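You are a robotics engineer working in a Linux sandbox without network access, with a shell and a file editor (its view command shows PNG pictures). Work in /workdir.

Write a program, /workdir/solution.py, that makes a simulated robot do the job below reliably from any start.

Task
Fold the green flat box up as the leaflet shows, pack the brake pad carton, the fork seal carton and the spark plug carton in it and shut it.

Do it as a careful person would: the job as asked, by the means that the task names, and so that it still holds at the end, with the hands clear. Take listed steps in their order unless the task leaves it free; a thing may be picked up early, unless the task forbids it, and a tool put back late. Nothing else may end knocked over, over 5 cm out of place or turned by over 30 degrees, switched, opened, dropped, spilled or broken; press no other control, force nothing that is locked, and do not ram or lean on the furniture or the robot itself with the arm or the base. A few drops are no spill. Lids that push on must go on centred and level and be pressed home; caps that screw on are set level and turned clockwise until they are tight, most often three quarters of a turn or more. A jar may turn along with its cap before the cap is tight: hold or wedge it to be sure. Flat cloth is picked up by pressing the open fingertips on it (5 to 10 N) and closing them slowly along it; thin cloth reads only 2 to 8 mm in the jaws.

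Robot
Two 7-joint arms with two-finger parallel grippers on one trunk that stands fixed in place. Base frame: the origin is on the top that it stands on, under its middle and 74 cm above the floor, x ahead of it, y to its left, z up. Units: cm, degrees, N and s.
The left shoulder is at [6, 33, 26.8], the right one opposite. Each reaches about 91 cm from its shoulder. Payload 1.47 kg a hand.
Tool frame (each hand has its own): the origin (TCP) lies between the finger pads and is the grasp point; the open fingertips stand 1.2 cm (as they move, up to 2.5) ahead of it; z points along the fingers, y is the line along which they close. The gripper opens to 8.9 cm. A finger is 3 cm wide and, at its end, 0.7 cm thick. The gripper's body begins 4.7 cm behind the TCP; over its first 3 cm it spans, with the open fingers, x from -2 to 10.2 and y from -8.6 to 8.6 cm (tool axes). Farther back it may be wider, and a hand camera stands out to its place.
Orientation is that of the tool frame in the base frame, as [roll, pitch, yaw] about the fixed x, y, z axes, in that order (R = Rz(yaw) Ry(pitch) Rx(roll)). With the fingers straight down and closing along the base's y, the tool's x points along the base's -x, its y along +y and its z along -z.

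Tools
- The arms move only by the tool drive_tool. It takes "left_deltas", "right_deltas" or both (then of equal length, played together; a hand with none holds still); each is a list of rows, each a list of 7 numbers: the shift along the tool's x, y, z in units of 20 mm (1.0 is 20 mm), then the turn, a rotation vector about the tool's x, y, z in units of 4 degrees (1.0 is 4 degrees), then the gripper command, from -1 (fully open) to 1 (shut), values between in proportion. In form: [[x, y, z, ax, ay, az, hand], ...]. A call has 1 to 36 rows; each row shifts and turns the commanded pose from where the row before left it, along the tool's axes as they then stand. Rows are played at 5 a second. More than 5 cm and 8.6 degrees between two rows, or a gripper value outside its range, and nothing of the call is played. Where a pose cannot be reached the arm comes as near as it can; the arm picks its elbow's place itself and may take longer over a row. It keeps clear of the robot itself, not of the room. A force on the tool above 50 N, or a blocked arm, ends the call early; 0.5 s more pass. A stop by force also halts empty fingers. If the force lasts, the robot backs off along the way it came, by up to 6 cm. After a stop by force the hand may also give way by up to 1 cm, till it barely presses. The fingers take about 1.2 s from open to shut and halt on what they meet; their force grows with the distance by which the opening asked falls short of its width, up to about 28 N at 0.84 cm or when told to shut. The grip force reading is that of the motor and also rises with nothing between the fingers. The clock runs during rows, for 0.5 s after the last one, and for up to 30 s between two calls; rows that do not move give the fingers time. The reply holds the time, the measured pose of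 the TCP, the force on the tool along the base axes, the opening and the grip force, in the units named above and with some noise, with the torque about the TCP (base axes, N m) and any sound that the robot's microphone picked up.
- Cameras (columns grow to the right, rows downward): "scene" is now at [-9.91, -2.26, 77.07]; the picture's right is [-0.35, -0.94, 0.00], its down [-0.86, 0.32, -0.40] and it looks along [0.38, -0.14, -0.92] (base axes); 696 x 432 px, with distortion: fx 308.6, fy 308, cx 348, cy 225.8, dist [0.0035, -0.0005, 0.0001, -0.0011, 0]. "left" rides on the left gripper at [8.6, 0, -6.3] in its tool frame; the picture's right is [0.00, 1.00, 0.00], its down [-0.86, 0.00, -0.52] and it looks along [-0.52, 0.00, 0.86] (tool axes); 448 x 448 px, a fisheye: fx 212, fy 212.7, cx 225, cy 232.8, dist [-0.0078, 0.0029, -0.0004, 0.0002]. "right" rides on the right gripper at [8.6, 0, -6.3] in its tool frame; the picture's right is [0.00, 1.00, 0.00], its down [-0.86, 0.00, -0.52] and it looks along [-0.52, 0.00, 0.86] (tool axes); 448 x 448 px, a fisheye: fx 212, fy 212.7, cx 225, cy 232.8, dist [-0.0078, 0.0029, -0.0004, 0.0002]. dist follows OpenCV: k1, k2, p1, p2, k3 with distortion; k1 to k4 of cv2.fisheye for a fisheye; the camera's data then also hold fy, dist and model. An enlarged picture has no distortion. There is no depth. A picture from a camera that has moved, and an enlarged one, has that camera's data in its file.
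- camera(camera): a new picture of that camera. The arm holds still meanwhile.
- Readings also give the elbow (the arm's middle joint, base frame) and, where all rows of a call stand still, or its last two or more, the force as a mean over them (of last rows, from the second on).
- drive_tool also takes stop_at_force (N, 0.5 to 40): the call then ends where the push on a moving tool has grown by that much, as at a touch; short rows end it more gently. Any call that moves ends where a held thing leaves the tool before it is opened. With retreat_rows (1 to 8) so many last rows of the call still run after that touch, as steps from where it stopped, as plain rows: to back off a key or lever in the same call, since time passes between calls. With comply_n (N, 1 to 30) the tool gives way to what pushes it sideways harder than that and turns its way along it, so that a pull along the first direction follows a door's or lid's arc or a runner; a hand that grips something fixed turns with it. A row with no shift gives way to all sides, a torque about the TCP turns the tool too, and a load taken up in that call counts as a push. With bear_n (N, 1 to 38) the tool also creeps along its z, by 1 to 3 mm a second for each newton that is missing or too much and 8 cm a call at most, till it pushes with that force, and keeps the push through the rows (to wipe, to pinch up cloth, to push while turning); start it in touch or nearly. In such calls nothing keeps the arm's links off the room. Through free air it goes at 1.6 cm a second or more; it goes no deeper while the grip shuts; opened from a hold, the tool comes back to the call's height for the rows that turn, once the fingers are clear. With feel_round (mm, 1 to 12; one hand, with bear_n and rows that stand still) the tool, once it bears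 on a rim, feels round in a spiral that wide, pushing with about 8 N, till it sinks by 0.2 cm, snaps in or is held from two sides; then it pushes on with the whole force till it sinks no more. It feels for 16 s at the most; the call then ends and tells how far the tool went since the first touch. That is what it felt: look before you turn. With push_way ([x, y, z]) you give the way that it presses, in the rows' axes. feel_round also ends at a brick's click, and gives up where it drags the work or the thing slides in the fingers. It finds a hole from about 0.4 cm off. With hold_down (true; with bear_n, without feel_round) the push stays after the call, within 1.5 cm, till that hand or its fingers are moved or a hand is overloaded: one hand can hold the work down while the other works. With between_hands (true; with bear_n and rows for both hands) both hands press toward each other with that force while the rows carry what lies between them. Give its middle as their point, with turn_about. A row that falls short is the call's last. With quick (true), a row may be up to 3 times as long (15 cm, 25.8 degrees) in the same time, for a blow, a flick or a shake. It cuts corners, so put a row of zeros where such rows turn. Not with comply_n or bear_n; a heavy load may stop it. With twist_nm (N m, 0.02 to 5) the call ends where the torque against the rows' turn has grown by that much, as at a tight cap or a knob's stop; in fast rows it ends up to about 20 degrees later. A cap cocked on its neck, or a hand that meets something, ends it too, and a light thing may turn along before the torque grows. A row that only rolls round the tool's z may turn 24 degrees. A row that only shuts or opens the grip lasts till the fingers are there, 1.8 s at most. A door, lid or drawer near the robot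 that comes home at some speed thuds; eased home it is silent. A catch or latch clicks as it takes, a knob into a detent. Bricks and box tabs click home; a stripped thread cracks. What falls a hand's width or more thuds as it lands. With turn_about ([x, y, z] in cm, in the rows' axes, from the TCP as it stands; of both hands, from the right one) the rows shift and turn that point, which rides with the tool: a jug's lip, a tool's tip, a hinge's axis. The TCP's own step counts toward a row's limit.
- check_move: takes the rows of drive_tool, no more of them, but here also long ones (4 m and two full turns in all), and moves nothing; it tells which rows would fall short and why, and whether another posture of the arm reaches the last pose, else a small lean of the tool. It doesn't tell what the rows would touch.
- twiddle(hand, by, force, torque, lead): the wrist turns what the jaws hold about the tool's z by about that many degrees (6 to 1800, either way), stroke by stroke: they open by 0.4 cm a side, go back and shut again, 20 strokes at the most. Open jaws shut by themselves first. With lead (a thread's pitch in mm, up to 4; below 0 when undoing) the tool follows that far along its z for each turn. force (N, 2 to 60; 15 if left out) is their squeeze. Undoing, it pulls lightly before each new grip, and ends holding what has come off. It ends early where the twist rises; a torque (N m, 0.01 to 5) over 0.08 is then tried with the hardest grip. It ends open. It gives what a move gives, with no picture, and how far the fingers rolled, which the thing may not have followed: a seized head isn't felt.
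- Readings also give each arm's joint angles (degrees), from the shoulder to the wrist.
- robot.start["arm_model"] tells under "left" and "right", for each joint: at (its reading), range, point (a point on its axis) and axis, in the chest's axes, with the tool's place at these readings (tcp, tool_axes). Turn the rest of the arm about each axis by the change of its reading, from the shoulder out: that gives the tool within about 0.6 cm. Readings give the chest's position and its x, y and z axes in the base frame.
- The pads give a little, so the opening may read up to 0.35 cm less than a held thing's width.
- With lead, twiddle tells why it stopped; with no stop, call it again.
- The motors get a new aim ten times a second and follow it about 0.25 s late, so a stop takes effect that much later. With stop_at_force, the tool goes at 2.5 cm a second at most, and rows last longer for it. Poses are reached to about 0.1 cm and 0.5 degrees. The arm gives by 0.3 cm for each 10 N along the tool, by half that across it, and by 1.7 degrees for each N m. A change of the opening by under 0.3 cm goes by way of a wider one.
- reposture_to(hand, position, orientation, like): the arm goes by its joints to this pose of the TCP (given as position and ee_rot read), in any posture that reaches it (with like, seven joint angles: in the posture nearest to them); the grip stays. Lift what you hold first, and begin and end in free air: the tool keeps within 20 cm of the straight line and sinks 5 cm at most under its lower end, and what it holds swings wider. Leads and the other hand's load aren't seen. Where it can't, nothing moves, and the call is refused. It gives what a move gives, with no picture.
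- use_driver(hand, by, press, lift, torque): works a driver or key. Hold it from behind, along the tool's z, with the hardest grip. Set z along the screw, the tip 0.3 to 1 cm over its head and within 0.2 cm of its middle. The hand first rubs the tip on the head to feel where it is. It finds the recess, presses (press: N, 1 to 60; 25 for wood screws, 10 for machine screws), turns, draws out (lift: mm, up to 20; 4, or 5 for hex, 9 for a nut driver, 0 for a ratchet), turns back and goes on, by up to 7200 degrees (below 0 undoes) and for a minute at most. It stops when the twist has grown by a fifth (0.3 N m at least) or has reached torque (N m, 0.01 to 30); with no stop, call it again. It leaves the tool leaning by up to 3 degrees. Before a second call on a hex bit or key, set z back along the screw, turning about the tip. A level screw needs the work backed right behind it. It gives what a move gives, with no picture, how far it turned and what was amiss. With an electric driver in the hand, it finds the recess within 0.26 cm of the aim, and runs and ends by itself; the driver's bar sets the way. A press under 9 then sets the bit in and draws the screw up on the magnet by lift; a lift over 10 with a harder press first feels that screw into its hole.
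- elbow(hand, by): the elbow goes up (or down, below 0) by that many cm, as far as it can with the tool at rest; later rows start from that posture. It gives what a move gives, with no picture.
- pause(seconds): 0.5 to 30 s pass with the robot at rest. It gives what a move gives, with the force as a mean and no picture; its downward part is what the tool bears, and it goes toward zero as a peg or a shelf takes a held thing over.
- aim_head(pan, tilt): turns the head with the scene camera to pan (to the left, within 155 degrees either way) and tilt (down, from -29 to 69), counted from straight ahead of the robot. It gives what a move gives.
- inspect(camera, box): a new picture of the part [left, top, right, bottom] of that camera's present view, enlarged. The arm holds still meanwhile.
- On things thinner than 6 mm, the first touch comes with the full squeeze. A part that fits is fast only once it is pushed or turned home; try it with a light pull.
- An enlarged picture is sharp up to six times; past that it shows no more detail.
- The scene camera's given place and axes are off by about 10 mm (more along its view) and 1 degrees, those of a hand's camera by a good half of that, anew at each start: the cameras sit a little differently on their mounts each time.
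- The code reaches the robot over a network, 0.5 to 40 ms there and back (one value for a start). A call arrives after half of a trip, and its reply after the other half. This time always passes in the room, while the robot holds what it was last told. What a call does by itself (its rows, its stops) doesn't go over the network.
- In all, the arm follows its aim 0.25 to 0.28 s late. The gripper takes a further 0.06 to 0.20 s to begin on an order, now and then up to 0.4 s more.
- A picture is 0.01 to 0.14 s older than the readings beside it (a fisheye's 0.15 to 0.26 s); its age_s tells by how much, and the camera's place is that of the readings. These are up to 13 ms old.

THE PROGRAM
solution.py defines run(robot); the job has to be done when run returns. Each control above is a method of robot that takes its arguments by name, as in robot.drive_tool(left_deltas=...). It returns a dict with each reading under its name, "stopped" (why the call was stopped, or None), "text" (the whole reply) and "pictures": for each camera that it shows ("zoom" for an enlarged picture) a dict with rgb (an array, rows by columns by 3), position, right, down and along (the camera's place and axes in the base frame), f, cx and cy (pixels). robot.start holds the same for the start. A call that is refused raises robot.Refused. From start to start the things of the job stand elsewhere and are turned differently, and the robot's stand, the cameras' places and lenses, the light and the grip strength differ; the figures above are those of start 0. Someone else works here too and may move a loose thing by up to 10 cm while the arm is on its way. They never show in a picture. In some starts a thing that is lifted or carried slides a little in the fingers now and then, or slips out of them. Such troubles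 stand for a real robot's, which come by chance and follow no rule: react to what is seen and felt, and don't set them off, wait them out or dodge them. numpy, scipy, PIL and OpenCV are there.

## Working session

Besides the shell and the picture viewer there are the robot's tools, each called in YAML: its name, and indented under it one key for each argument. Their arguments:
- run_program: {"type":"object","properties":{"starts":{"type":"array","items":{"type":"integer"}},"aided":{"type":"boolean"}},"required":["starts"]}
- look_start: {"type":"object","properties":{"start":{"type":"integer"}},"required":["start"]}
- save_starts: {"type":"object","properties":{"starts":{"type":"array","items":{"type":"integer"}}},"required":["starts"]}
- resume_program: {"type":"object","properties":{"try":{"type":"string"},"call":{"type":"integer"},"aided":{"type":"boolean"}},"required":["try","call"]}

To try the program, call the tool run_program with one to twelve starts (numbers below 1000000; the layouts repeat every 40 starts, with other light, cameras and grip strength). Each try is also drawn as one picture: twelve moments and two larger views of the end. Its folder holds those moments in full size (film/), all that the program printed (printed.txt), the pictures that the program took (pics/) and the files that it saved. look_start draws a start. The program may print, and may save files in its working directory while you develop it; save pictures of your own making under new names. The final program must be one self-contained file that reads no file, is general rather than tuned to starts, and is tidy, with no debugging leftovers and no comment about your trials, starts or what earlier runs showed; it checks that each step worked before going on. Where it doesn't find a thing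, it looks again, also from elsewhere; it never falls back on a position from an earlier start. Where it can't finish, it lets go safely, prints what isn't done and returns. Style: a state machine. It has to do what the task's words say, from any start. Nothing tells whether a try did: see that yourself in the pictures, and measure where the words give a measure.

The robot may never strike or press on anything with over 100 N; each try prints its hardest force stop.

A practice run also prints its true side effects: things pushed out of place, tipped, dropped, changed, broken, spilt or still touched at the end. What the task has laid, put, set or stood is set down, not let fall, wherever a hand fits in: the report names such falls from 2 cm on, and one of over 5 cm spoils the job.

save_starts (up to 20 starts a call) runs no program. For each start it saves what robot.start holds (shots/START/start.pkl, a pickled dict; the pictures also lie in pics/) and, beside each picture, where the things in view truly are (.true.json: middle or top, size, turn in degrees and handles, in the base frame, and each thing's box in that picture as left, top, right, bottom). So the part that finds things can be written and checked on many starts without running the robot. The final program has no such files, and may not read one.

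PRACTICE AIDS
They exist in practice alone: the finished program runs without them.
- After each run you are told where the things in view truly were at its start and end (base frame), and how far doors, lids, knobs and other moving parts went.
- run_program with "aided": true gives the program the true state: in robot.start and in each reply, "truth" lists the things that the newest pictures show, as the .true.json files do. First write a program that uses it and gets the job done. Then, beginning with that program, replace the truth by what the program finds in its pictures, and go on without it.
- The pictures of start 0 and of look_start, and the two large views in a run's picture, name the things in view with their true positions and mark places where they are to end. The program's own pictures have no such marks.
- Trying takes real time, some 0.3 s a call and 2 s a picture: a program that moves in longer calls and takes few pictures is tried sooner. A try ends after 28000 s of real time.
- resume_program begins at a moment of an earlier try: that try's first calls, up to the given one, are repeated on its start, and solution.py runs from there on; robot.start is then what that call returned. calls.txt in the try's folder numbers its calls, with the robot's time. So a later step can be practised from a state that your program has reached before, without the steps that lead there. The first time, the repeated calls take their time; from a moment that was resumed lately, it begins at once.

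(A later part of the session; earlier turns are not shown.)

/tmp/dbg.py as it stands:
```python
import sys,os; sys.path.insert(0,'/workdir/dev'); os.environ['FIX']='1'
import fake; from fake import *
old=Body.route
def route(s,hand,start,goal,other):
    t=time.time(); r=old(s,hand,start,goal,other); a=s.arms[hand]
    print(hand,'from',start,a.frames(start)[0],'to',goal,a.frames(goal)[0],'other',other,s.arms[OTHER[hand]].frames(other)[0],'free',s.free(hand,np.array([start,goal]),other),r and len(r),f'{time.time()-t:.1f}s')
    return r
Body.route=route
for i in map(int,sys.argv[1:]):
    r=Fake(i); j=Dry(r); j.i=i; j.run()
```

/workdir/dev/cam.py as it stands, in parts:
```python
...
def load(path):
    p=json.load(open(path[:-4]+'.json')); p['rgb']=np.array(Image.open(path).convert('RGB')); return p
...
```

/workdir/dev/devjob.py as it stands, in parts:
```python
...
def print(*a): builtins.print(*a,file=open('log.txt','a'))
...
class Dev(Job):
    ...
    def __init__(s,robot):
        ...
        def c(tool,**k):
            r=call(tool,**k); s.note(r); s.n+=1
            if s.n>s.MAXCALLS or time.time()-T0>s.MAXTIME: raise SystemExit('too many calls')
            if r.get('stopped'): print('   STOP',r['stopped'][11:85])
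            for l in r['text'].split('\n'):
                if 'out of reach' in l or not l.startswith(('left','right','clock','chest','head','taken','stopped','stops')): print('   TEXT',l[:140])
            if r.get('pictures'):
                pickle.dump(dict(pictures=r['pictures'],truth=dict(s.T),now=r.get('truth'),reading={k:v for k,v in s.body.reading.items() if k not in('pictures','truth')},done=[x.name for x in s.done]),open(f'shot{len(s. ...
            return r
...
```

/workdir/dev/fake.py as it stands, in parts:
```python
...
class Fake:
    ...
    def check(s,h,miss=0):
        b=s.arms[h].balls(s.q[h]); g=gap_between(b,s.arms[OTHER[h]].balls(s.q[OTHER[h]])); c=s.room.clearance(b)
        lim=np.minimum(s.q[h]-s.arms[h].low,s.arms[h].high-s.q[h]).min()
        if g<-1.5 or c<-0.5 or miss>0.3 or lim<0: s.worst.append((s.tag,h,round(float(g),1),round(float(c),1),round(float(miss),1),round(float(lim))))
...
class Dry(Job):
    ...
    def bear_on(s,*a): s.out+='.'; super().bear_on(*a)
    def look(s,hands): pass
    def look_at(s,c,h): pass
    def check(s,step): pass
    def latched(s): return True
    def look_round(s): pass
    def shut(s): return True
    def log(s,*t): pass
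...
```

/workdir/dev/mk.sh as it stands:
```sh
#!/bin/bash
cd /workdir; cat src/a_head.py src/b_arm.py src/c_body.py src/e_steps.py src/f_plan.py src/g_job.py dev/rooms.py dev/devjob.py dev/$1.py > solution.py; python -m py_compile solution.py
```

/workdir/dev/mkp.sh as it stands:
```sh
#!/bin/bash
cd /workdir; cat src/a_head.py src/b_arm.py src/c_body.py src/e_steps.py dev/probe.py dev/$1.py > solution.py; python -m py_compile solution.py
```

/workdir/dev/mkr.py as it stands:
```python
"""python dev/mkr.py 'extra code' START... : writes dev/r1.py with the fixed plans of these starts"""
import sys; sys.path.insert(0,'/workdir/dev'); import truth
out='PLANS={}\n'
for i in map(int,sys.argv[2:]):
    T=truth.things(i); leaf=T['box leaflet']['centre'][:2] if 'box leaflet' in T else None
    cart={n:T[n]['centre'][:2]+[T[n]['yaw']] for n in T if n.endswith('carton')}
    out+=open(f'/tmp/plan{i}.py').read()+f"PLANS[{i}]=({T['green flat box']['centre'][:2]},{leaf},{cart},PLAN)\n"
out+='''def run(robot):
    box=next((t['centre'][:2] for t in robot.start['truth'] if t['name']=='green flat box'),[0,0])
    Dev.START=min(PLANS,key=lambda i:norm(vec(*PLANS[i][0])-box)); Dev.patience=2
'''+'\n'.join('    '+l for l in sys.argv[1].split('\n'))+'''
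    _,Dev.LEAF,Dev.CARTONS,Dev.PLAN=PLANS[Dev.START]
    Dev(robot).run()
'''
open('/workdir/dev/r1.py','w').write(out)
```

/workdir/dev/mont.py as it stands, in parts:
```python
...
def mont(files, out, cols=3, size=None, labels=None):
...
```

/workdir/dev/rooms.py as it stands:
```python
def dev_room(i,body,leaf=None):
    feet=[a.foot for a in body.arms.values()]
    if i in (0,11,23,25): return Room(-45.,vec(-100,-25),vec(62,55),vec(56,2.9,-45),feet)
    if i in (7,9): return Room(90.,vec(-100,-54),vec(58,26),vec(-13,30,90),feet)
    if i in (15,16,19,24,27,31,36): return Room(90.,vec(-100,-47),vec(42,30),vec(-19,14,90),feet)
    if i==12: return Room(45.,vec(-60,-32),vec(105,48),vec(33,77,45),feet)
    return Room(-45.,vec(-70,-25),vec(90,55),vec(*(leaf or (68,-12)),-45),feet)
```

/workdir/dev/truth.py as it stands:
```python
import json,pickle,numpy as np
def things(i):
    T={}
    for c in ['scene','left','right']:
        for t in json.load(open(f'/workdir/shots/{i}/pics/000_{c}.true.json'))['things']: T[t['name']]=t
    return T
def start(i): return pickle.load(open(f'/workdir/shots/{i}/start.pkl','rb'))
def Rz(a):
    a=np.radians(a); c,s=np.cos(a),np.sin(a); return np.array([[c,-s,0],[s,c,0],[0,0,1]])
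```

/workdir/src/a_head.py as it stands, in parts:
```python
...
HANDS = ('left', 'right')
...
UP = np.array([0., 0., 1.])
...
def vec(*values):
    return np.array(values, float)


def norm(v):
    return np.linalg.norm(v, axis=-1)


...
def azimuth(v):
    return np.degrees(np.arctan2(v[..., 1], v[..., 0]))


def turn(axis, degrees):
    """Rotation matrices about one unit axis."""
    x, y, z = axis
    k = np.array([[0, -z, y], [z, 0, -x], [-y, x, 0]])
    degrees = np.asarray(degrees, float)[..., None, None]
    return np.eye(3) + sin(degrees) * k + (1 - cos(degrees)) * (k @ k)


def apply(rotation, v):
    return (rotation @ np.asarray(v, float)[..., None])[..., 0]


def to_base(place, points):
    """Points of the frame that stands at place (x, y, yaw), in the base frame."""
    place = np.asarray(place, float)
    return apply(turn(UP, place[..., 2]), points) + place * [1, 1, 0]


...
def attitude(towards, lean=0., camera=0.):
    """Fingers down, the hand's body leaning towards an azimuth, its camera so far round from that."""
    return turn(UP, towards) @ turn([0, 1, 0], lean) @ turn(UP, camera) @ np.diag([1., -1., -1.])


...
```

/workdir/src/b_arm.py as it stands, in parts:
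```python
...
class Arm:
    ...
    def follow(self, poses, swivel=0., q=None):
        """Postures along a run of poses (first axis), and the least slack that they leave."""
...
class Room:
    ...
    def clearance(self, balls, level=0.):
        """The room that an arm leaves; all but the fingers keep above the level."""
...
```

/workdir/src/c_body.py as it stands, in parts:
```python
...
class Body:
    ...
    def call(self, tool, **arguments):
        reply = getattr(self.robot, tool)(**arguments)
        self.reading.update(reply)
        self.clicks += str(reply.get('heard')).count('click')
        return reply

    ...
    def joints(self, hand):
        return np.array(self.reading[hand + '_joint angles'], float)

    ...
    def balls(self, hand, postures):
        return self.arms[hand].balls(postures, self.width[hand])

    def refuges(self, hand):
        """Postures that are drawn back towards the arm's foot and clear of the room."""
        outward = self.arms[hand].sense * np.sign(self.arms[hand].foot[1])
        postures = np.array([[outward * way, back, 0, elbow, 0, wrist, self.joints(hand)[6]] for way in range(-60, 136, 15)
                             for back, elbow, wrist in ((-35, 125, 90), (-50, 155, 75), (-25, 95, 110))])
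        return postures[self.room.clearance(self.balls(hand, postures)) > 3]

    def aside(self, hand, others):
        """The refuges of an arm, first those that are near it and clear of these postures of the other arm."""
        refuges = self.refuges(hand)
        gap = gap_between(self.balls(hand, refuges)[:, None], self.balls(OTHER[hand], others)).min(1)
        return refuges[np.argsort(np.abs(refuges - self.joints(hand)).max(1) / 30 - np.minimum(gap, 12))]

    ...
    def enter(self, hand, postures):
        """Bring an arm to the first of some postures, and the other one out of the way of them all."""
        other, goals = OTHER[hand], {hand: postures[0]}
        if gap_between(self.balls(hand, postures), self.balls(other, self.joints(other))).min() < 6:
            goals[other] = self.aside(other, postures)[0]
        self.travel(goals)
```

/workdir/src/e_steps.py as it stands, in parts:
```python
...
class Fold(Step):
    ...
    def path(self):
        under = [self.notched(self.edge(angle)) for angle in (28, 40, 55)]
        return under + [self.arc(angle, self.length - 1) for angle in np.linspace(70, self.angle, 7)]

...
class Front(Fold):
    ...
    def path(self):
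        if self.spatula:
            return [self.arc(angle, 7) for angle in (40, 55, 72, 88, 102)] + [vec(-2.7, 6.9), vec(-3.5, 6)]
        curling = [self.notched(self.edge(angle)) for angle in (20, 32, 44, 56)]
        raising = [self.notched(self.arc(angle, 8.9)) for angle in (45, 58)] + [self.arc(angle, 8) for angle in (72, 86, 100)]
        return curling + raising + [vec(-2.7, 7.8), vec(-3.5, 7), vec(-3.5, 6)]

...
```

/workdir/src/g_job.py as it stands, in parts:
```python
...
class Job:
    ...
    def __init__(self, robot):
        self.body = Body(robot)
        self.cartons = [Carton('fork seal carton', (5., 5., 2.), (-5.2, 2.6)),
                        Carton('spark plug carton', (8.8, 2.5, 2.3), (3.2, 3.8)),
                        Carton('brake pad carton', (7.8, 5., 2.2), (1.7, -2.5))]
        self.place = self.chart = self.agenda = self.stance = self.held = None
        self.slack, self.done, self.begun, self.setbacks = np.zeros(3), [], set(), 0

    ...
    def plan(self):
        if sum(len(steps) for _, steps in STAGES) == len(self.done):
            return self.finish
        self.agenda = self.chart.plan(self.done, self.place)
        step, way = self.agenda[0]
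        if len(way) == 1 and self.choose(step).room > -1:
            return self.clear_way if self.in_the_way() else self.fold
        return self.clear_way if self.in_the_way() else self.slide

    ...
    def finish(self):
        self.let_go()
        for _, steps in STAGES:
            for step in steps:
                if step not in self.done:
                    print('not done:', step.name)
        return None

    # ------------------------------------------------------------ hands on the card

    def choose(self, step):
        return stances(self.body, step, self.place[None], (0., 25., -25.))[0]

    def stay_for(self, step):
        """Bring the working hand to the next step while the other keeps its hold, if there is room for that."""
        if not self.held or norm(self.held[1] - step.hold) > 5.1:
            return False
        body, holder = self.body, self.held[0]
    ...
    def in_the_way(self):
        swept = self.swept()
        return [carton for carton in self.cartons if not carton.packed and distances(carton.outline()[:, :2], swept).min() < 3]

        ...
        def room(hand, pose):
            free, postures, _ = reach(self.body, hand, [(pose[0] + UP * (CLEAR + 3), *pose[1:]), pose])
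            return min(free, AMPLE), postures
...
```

```bash
cd /workdir; export OMP_NUM_THREADS=1 OPENBLAS_NUM_THREADS=1; (python /tmp/dbg.py 8 > /tmp/o8.txt & python /tmp/dbg.py 33 > /tmp/o33.txt; wait); grep -n None /tmp/o33.txt | head -8; echo; grep -n None /tmp/o8.txt | head -12
```

```text
11:left from [-105.  -25.    0.   95.    0.  110. -129.] [-2. 62. 50.] to [ 52.  43.  21.  77. -16.  63. -90.] [ 32. -26.  11.] other [-61.  -5.  31. 141.  20.  61. 121.] [ 37. -45.  12.] free [5. 4.] None 2.3s
12:left from [-105.  -25.    0.   95.    0.  110. -129.] [-2. 62. 50.] to [ 52.  43.  21.  77. -16.  63. -90.] [ 32. -26.  11.] other [-18.  -9.   6. 148.   2.  42.  24.] [ 42. -40.  11.] free [5. 1.] None 1.9s
15:left from [-105.  -25.    0.   95.    0.  110. -129.] [-2. 62. 50.] to [ 52.  43.  21.  77. -16.  63. -90.] [ 32. -26.  11.] other [-61.  -5.  31. 141.  20.  61. 121.] [ 37. -45.  12.] free [5. 4.] None 1.9s
17:left from [-105.  -25.    0.   95.    0.  110. -129.] [-2. 62. 50.] to [ 52.  43.  21.  77. -16.  63. -90.] [ 32. -26.  11.] other [-45. -50.   0. 155.   0.  75.  24.] [ 23. -50.  24.] free [5. 4.] None 1.9s
20:left from [-120.  -35.    0.  125.    0.   90. -129.] [-9. 58. 37.] to [ 52.  43.  21.  77. -16.  63. -90.] [ 32. -26.  11.] other [-61.  -5.  31. 141.  20.  61. 121.] [ 37. -45.  12.] free [11.  4.] None 2.0s
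22:left from [-105.  -25.    0.   95.    0.  110. -129.] [-2. 62. 50.] to [ 52.  43.  21.  77. -16.  63. -90.] [ 32. -26.  11.] other [-30. -35.   0. 125.   0.  90.  24.] [ 31. -48.  37.] free [5. 4.] None 2.0s
25:left from [-105.  -50.    0.  155.    0.   75. -129.] [-0. 56. 24.] to [ 52.  43.  21.  77. -16.  63. -90.] [ 32. -26.  11.] other [-61.  -5.  31. 141.  20.  61. 121.] [ 37. -45.  12.] free [4. 4.] None 2.2s
27:left from [-105.  -25.    0.   95.    0.  110. -129.] [-2. 62. 50.] to [ 52.  43.  21.  77. -16.  63. -90.] [ 32. -26.  11.] other [-15. -35.   0. 125.   0.  90.  24.] [ 34. -41.  37.] free [5. 4.] None 2.2s

2:left from [  45.   19.    2.   82.   -0.   78. -133.] [46. -9. 29.] to [-105.  -25.    0.   95.    0.  110. -133.] [-2. 62. 50.] other [  10.    1.   -0.  130.   -0.   49. -145.] [ 49. -25.  15.] free [5. 5.] None 2.4s
3:left from [  45.   19.    2.   82.   -0.   78. -133.] [46. -9. 29.] to [-105.  -25.    0.   95.    0.  110. -133.] [-2. 62. 50.] other [-73. -15.   2. 124.   0.  71. 108.] [ 19. -71.  28.] free [13.  5.] None 2.3s
6:left from [  60.  -25.    0.   95.    0.  110. -133.] [21.  7. 50.] to [-105.  -25.    0.   95.    0.  110. -133.] [-2. 62. 50.] other [  10.    1.   -0.  130.   -0.   49. -145.] [ 49. -25.  15.] free [8. 5.] None 2.0s
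8:left from [  45.   19.    2.   82.   -0.   78. -133.] [46. -9. 29.] to [-105.  -25.    0.   95.    0.  110. -133.] [-2. 62. 50.] other [-90. -35.   0. 125.   0.  90. 108.] [  6. -62.  37.] free [13.  5.] None 1.8s
15:left from [-105.  -25.    0.   95.    0.  110. -133.] [-2. 62. 50.] to [ 60.  39.   0.  74.  -0.  66. -32.] [ 38. -23.  15.] other [  63.    4.    5.  134.   27.   48. -114.] [16.  9. 11.] free [ 5. -2.] None 0.0s
17:left from [-105.  -25.    0.   95.    0.  110. -133.] [-2. 62. 50.] to [ 60.  39.   0.  74.  -0.  66. -32.] [ 38. -23.  15.] other [ -15.  -25.    0.   95.    0.  110. -114.] [ 35. -41.  50.] free [5. 7.] None 2.2s
19:left from [-105.  -25.    0.   95.    0.  110. -133.] [-2. 62. 50.] to [ 60.  39.   0.  74.  -0.  66. -32.] [ 38. -23.  15.] other [ -15.  -25.    0.   95.    0.  110. -114.] [ 35. -41.  50.] free [5. 7.] None 2.0s
22:left from [-105.  -25.    0.   95.    0.  110. -133.] [-2. 62. 50.] to [ 60.  39.   0.  74.  -0.  66. -32.] [ 38. -23.  15.] other [ -15.  -25.    0.   95.    0.  110. -114.] [ 35. -41.  50.] free [5. 7.] None 2.2s
24:left from [-105.  -25.    0.   95.    0.  110. -133.] [-2. 62. 50.] to [ 60.  39.   0.  74.  -0.  66. -32.] [ 38. -23.  15.] other [ -45.  -50.    0.  155.    0.   75. -114.] [ 23. -50.  24.] free [5. 7.] None 2.2s
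27:left from [-135.  -25.    0.   95.    0.  110. -133.] [-15.  54.  50.] to [ 60.  39.   0.  74.  -0.  66. -32.] [ 38. -23.  15.] other [ -15.  -25.    0.   95.    0.  110. -114.] [ 35. -41.  50.] free [14.  7.] None 2.0s
29:left from [-105.  -25.    0.   95.    0.  110. -133.] [-2. 62. 50.] to [ 60.  39.   0.  74.  -0.  66. -32.] [ 38. -23.  15.] other [ -60.  -25.    0.   95.    0.  110. -114.] [ 21. -59.  50.] free [5. 7.] None 1.6s
35:left from [ 20.   5.  -0. 131.  -0.  44. -72.] [48. 18. 11.] to [ 65.  50.  12.  70. -28.  45. 137.] [ 31. -37.  12.] other [-11. -21.   9. 158.   5.  43. -65.] [ 37. -35.  12.] free [ 3. -5.] None 0.0s
```

```bash
cd /workdir; export OMP_NUM_THREADS=1 OPENBLAS_NUM_THREADS=1; python - <<'E'
p='src/c_body.py'; s=open(p).read()
a=s.index('    def refuges'); b=s.index('    def aside')
s=s[:a]+'''    def refuges(self, hand):
        """Postures that are drawn back towards the arm's foot, in that part of the room where the arm is."""
        arm, now = self.arms[hand], self.joints(hand)
        postures = np.array([[[way, back, 0, elbow, 0, wrist, now[6]]
                              for back, elbow, wrist in ((-25, 95, 110), (-35, 125, 90), (-50, 155, 75))]
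                             for way in np.arange(-60, 136, 15) * arm.sense * np.sign(arm.foot[1])])
        parts = ndimage.label(self.room.clearance(self.balls(hand, postures)) > 3)[0]
        nearest = np.where(parts > 0, np.abs(postures[..., 0] - now[0]), np.inf).argmin()
        return postures[parts == parts.flat[nearest]]

'''+s[b:]
open(p,'w').write(s)
E
(python /tmp/dbg.py 8 > /tmp/o8.txt & python /tmp/dbg.py 33 > /tmp/o33.txt; wait); grep -c None /tmp/o33.txt /tmp/o8.txt; tail -n 2 /tmp/o33.txt /tmp/o8.txt
```

```text
/tmp/o33.txt:7
/tmp/o8.txt:5
==> /tmp/o33.txt <==
left from [ 57.  27.  -0. 100.   0.  53.  52.] [ 38. -15.  11.] to [ 46.  16.   8. 118.  21.  33. 122.] [ 38. -14.  14.] other [-15. -50.   0. 155.   0.  75.  26.] [ 29. -39.  24.] free [4. 6.] 1 0.1s
right from [-15. -50.   0. 155.   0.  75.  26.] [ 29. -39.  24.] to [-28.   3.   6. 133.  24.  53.  57.] [ 46. -43.  12.] other [ 46.  16.   8. 118.  21.  33. 122.] [ 38. -14.  14.] free [12.  4.] 1 0.1s

==> /tmp/o8.txt <==
right from [  15.  -11.   -0.  149.    0.   42. -163.] [ 41. -24.  11.] to [ -0. -15.   4. 150.  29.  47.  75.] [ 41. -25.  14.] other [ 60. -25.   0.  95.   0. 110.  72.] [21.  7. 50.] free [4. 6.] 1 0.1s
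left from [ 60. -25.   0.  95.   0. 110.  72.] [21.  7. 50.] to [ 21.  13.   9. 123.  26.  38.  98.] [49.  3. 12.] other [ -0. -15.   4. 150.  29.  47.  75.] [ 41. -25.  14.] free [11.  4.] 1 0.0s
```

```bash
cd /workdir; ls runs/056_start73 | head -80; cat dev/mont.py; python - <<'E'
import pickle,glob
for f in sorted(glob.glob('/workdir/runs/056_start73/shot*.pkl')):
    d=pickle.load(open(f,'rb')); print(f[-7:-4],list(d['pictures']),len(d['done']),end=' | ')
E
```

```text
calls.txt
film
film.png
log.txt
pics
printed.txt
shot000.pkl
shot001.pkl
shot002.pkl
shot003.pkl
shot004.pkl
shot005.pkl
shot006.pkl
shot007.pkl
shot008.pkl
shot009.pkl
shot010.pkl
shot011.pkl
shot012.pkl
shot013.pkl
shot014.pkl
shot015.pkl
shot016.pkl
shot017.pkl
shot018.pkl
shot019.pkl
shot020.pkl
shot021.pkl
shot022.pkl
shot023.pkl
shot024.pkl
shot025.pkl
shot026.pkl
shot027.pkl
shot028.pkl
shot029.pkl
shot030.pkl
shot031.pkl
shot032.pkl
shot033.pkl
shot034.pkl
shot035.pkl
shot036.pkl
shot037.pkl
shot038.pkl
shot039.pkl
shot040.pkl
shot041.pkl
shot042.pkl
shot043.pkl
shot044.pkl
shot045.pkl
shot046.pkl
shot047.pkl
shot048.pkl
shot049.pkl
shot050.pkl
shot051.pkl
shot052.pkl
solution.py
import sys
from PIL import Image, ImageDraw
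def mont(files, out, cols=3, size=None, labels=None):
    ims=[Image.open(f).convert('RGB') if isinstance(f,str) else f for f in files]
    if size: ims=[i.resize(size, Image.LANCZOS) for i in ims]
    w=max(i.width for i in ims); h=max(i.height for i in ims)
    rows=(len(ims)+cols-1)//cols
    M=Image.new('RGB',(w*cols,h*rows))
    for k,i in enumerate(ims):
        M.paste(i,((k%cols)*w,(k//cols)*h))
        if labels: ImageDraw.Draw(M).text(((k%cols)*w+3,(k//cols)*h+3),str(labels[k]),fill=(255,255,0))
    M.save(out)
if __name__=='__main__':
    mont(sys.argv[3:],sys.argv[1],int(sys.argv[2]),labels=[f.split('/')[-1] for f in sys.argv[3:]])
000 ['right'] 0 | 001 ['right'] 0 | 002 ['right'] 0 | 003 ['right'] 0 | 004 ['left'] 0 | 005 ['left'] 0 | 006 ['right'] 0 | 007 ['right'] 0 | 008 ['right'] 0 | 009 ['right'] 0 | 010 ['left'] 0 | 011 ['right'] 0 | 012 ['left'] 1 | 013 ['right'] 1 | 014 ['right'] 4 | 015 ['right'] 4 | 016 ['left'] 4 | 017 ['right'] 4 | 018 ['left'] 5 | 019 ['right'] 5 | 020 ['left'] 6 | 021 ['right'] 6 | 022 ['scene'] 6 | 023 ['left'] 6 | 024 ['right'] 6 | 025 ['left'] 6 | 026 ['right'] 6 | 027 ['scene'] 6 | 028 ['left'] 6 | 029 ['right'] 6 | 030 ['left'] 6 | 031 ['right'] 6 | 032 ['left'] 7 | 033 ['right'] 7 | 034 ['right'] 8 | 035 ['right'] 8 | 036 ['left'] 8 | 037 ['right'] 8 | 038 ['left'] 10 | 039 ['left'] 10 | 040 ['right'] 10 | 041 ['right'] 10 | 042 ['left'] 10 | 043 ['left'] 10 | 044 ['left'] 10 | 045 ['left'] 10 | 046 ['left'] 11 | 047 ['right'] 11 | 048 ['scene'] 11 | 049 ['scene'] 11 | 050 ['scene'] 11 | 051 ['scene'] 11 | 052 ['scene'] 11 | 
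```

```bash
cd /workdir; python - <<'E'
import pickle,glob,sys
sys.path.insert(0,'dev'); from mont import mont
from PIL import Image
ims=[];lab=[]
for i in (10,11,12,13,16,17,20,21,32,33,36,37,38,46,47,45):
    d=pickle.load(open(f'runs/056_start73/shot{i:03d}.pkl','rb'))
    for k,p in d['pictures'].items(): ims.append(Image.fromarray(p['rgb'])); lab.append(f"{i} {k} {len(d['done'])}")
mont(ims,'view/a.png',4,labels=lab)
print({k:(v if k!='rgb' else v.shape) for k,v in p.items()})
E
```

```text
{'position': array([37.12, 26.17, 12.7 ]), 'right': array([ 9.510e-01, -3.091e-01, -9.000e-04]), 'down': array([-0.2643, -0.8149,  0.5159]), 'along': array([-0.1602, -0.4904, -0.8566]), 'f': 212.0, 'cx': 225.0, 'cy': 232.8, 'fy': 212.7, 'dist': array([-0.0078,  0.0029, -0.0004,  0.0002]), 'model': 'fisheye', 'age_s': 0.242, 'rgb': (448, 448, 3)}
```

View /workdir/view/a.png

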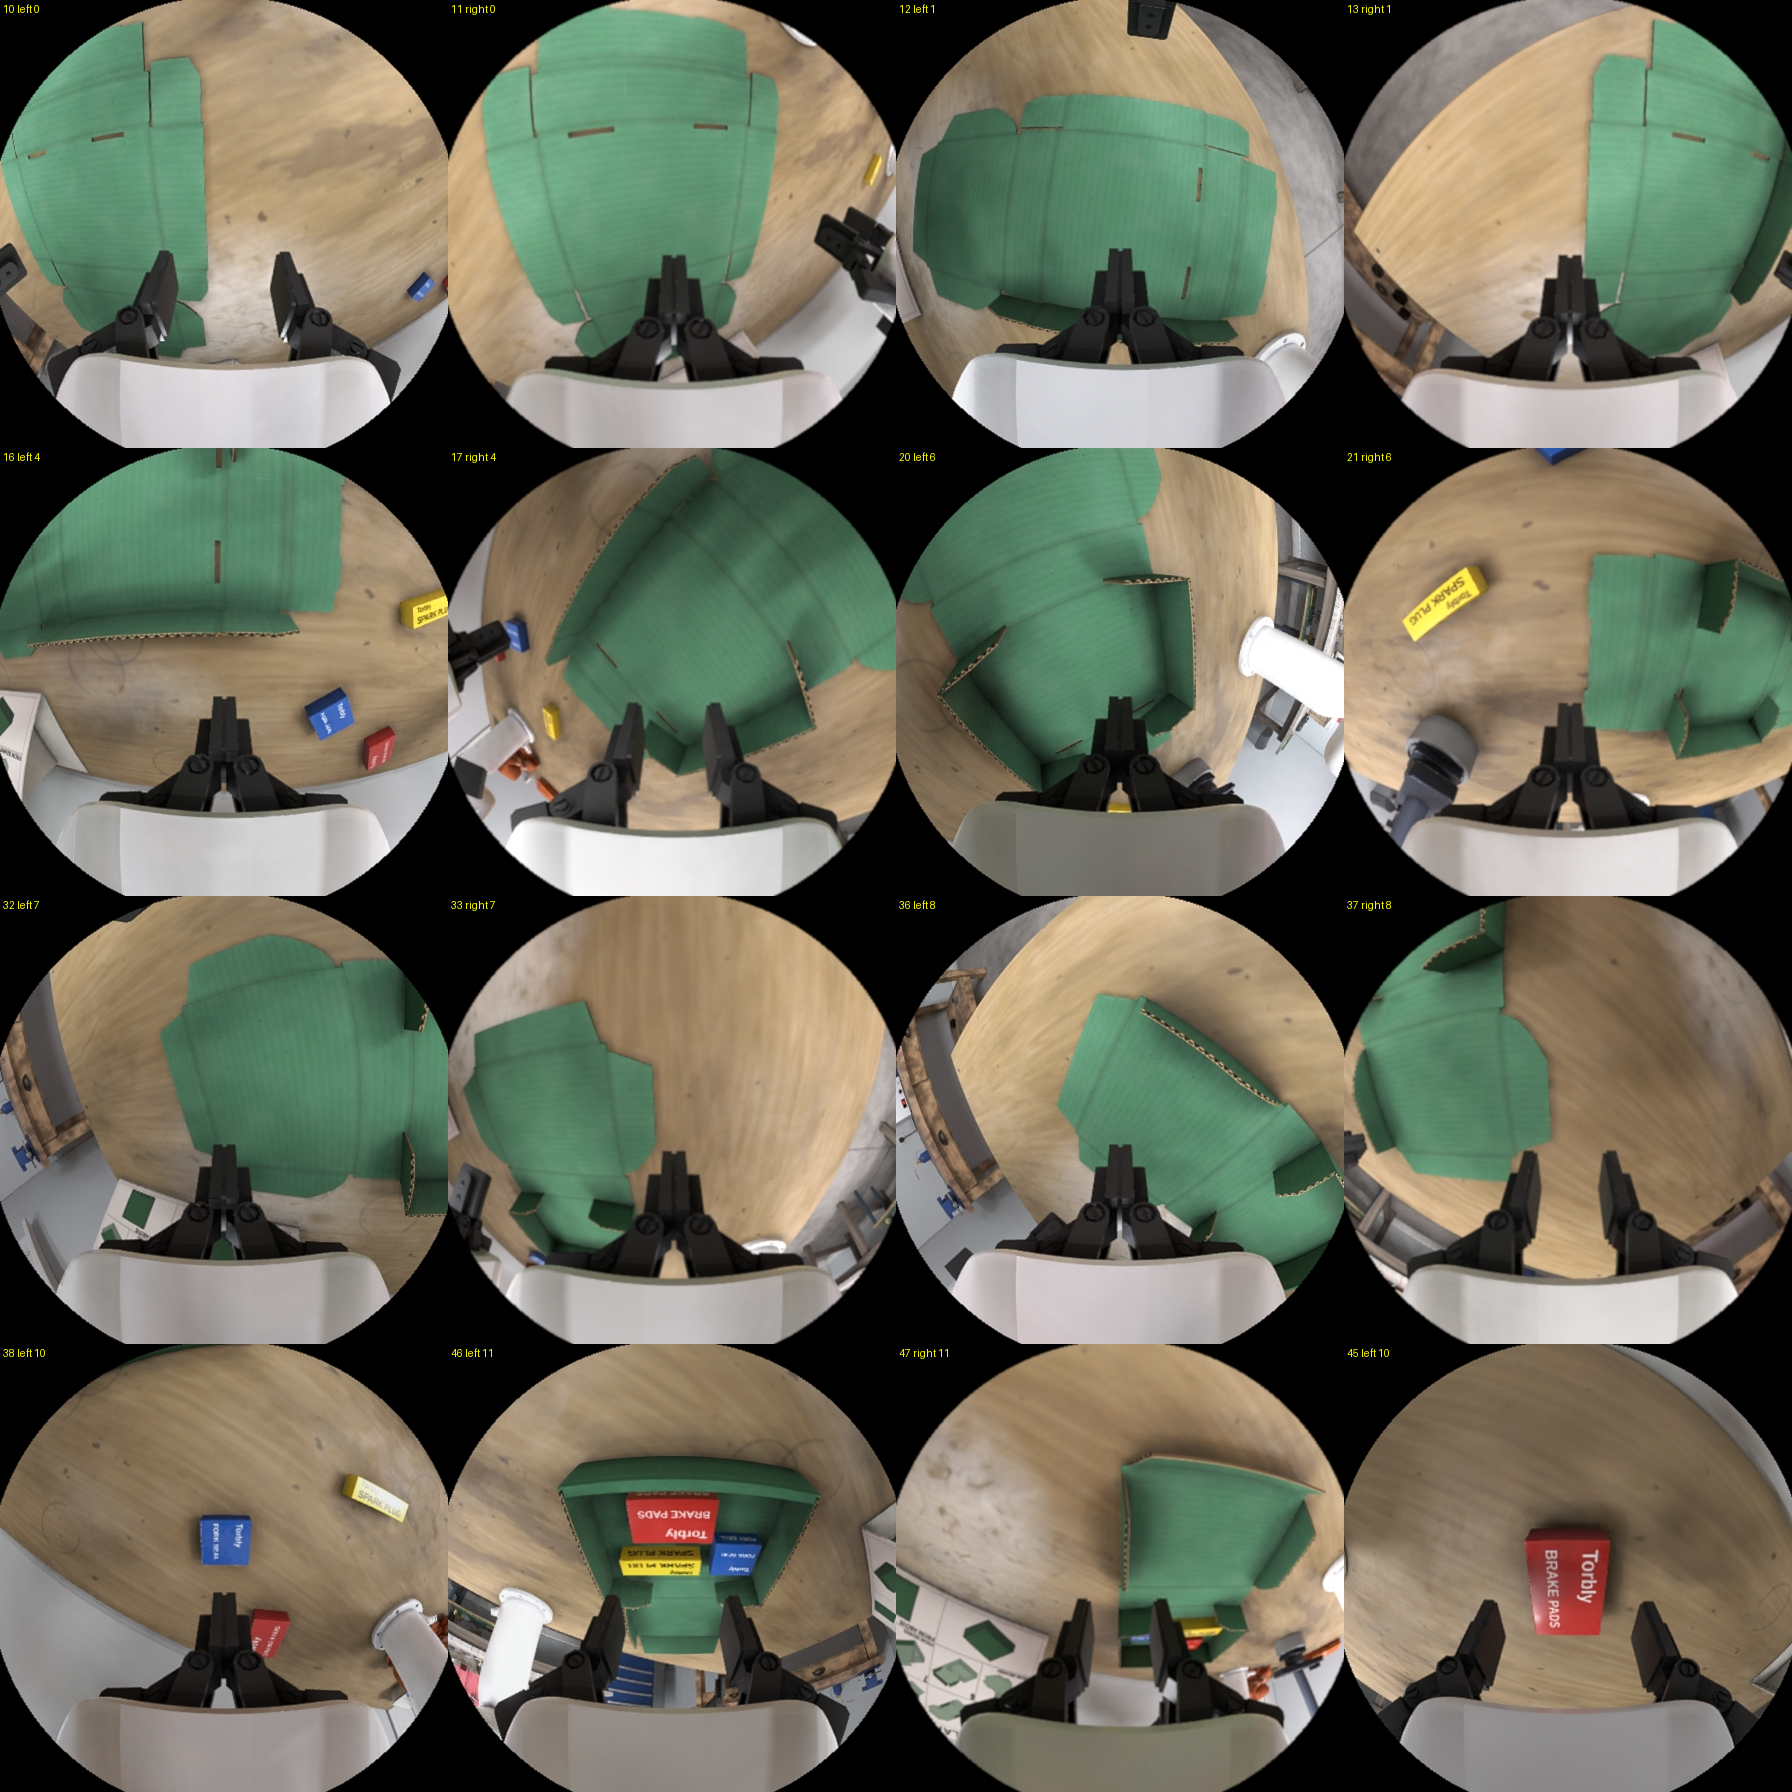

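```bash
cd /workdir; export OMP_NUM_THREADS=1 OPENBLAS_NUM_THREADS=1; python - <<'E'
p='src/g_job.py'; s=open(p).read()
s=s.replace('''    # ------------------------------------------------------------ hands on the card
''','''    # ------------------------------------------------------------ looking

    def viewpoint(self, hand, target, spin):
        """A posture from which a hand's camera looks down on a point, with the last joint at an angle; or None."""
        arm = self.body.arms[hand]
        shares, swings = (part.ravel() for part in np.meshgrid((0, 0.1, 0.2, 0.3, 0.4, -0.2), (0, 12, -12, 25, -25)))
        spots = arm.foot + apply(turn(UP, swings), (target - arm.foot) * (1 - shares[:, None])) + 21 * UP
        (postures,), slack = arm.follow([(spots, attitude(azimuth(spots - arm.foot) + 180))])
        postures[:, 6] = spin
        fit = np.minimum(slack, self.body.room.clearance(self.body.balls(hand, postures), self.body.level)) > 2
        return postures[fit][norm(spots[fit] - target).argmin()] if fit.any() else None

    def calibrate(self):
        """Look at the card from all round, to learn how the cameras sit on the hands."""
        for hand in HANDS:
            spins = sorted((-110, 0, 110), reverse=self.body.joints(hand)[6] > 0)
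            for spin, spot in zip(spins, ((-7, 0, 0), (0, 17, 0), (7, 0, 0))):
                posture = self.viewpoint(hand, to_base(self.place, vec(*spot)), spin)
                if posture is not None:
                    self.body.enter(hand, posture[None])
                    self.look([hand])
        self.calibrated = True
        return self.plan

    # ------------------------------------------------------------ hands on the card
''')
s=s.replace("""            return self.clear_way if self.in_the_way() else self.fold
""","""            return self.clear_way if self.in_the_way() else self.fold if self.calibrated else self.calibrate
""")
s=s.replace("self.slack, self.done, self.begun, self.setbacks = np.zeros(3), [], set(), 0","self.slack, self.done, self.begun, self.setbacks, self.calibrated = np.zeros(3), [], set(), 0, False")
open(p,'w').write(s)
p='dev/devjob.py'; s=open(p).read()
s=s.replace("""    def look(s,hands):
""","""    def look(s,hands):
        s.body.call('pause',seconds=0.5)
""")
s=s.replace("    def check(s,step): pass\n","""    def check(s,step):
        s.body.call('pause',seconds=0.5)
        for h in HANDS: s.body.call('camera',camera=h)
""")
s=s.replace("done=[x.name for x in s.done]),","done=[x.name for x in s.done],model={k:v for k,v in robot.start.items() if k not in('pictures','truth')}),")
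open(p,'w').write(s)
E
(FIX=1 python dev/fake.py 8 & FIX=1 python dev/fake.py 33; wait)
rm -rf /tmp/ticket_*; python dev/mkr.py "Dev.patience=2; Dev.MAXTIME=2700
k=ticket('b%d'%Dev.START); Front.spatula=bool(k%2); print('ticket',k)" 8 33; dev/mk.sh r1
```

```text
start 33 [ 48. -65. -75.] chart 0s: f[36. 12.] s[18.  9.] b[33. 27.] ->[ 36. -42. -75.]. LS. RS. RFE RBE ->[  36.  -18. -135.] LFE. LBE. FW. RLW. ->[  39.  -18. -185.] LLW. LF C L. | done 12 robot 602s calls 270 cpu 19s []
start 8 [ 45. -57. -42.] chart 0s: f[33. 24.] s[15.  9.] b[48. 18.] ->[ 33. -39. -42.]. RS. ->[ 33. -39. -62.] LS. RFE. LBE. ->[ 42. -27.  28.] LFE. RBE. FW. RLW. ->[ 39. -21.  -2.] LLW. LF C L. | done 12 robot 632s calls 281 cpu 21s []
```

```bash
cd /workdir; export OMP_NUM_THREADS=1 OPENBLAS_NUM_THREADS=1; rm -rf /tmp/snap; mkdir /tmp/snap; (nohup nice -n 15 python dev/fake.py 1 11 15 9 23 0 > /tmp/f1.txt 2>&1 &); (nohup nice -n 15 python dev/fake.py 25 16 27 31 12 7 > /tmp/f2.txt 2>&1 &); sleep 3; echo ok
```

```text
ok
```

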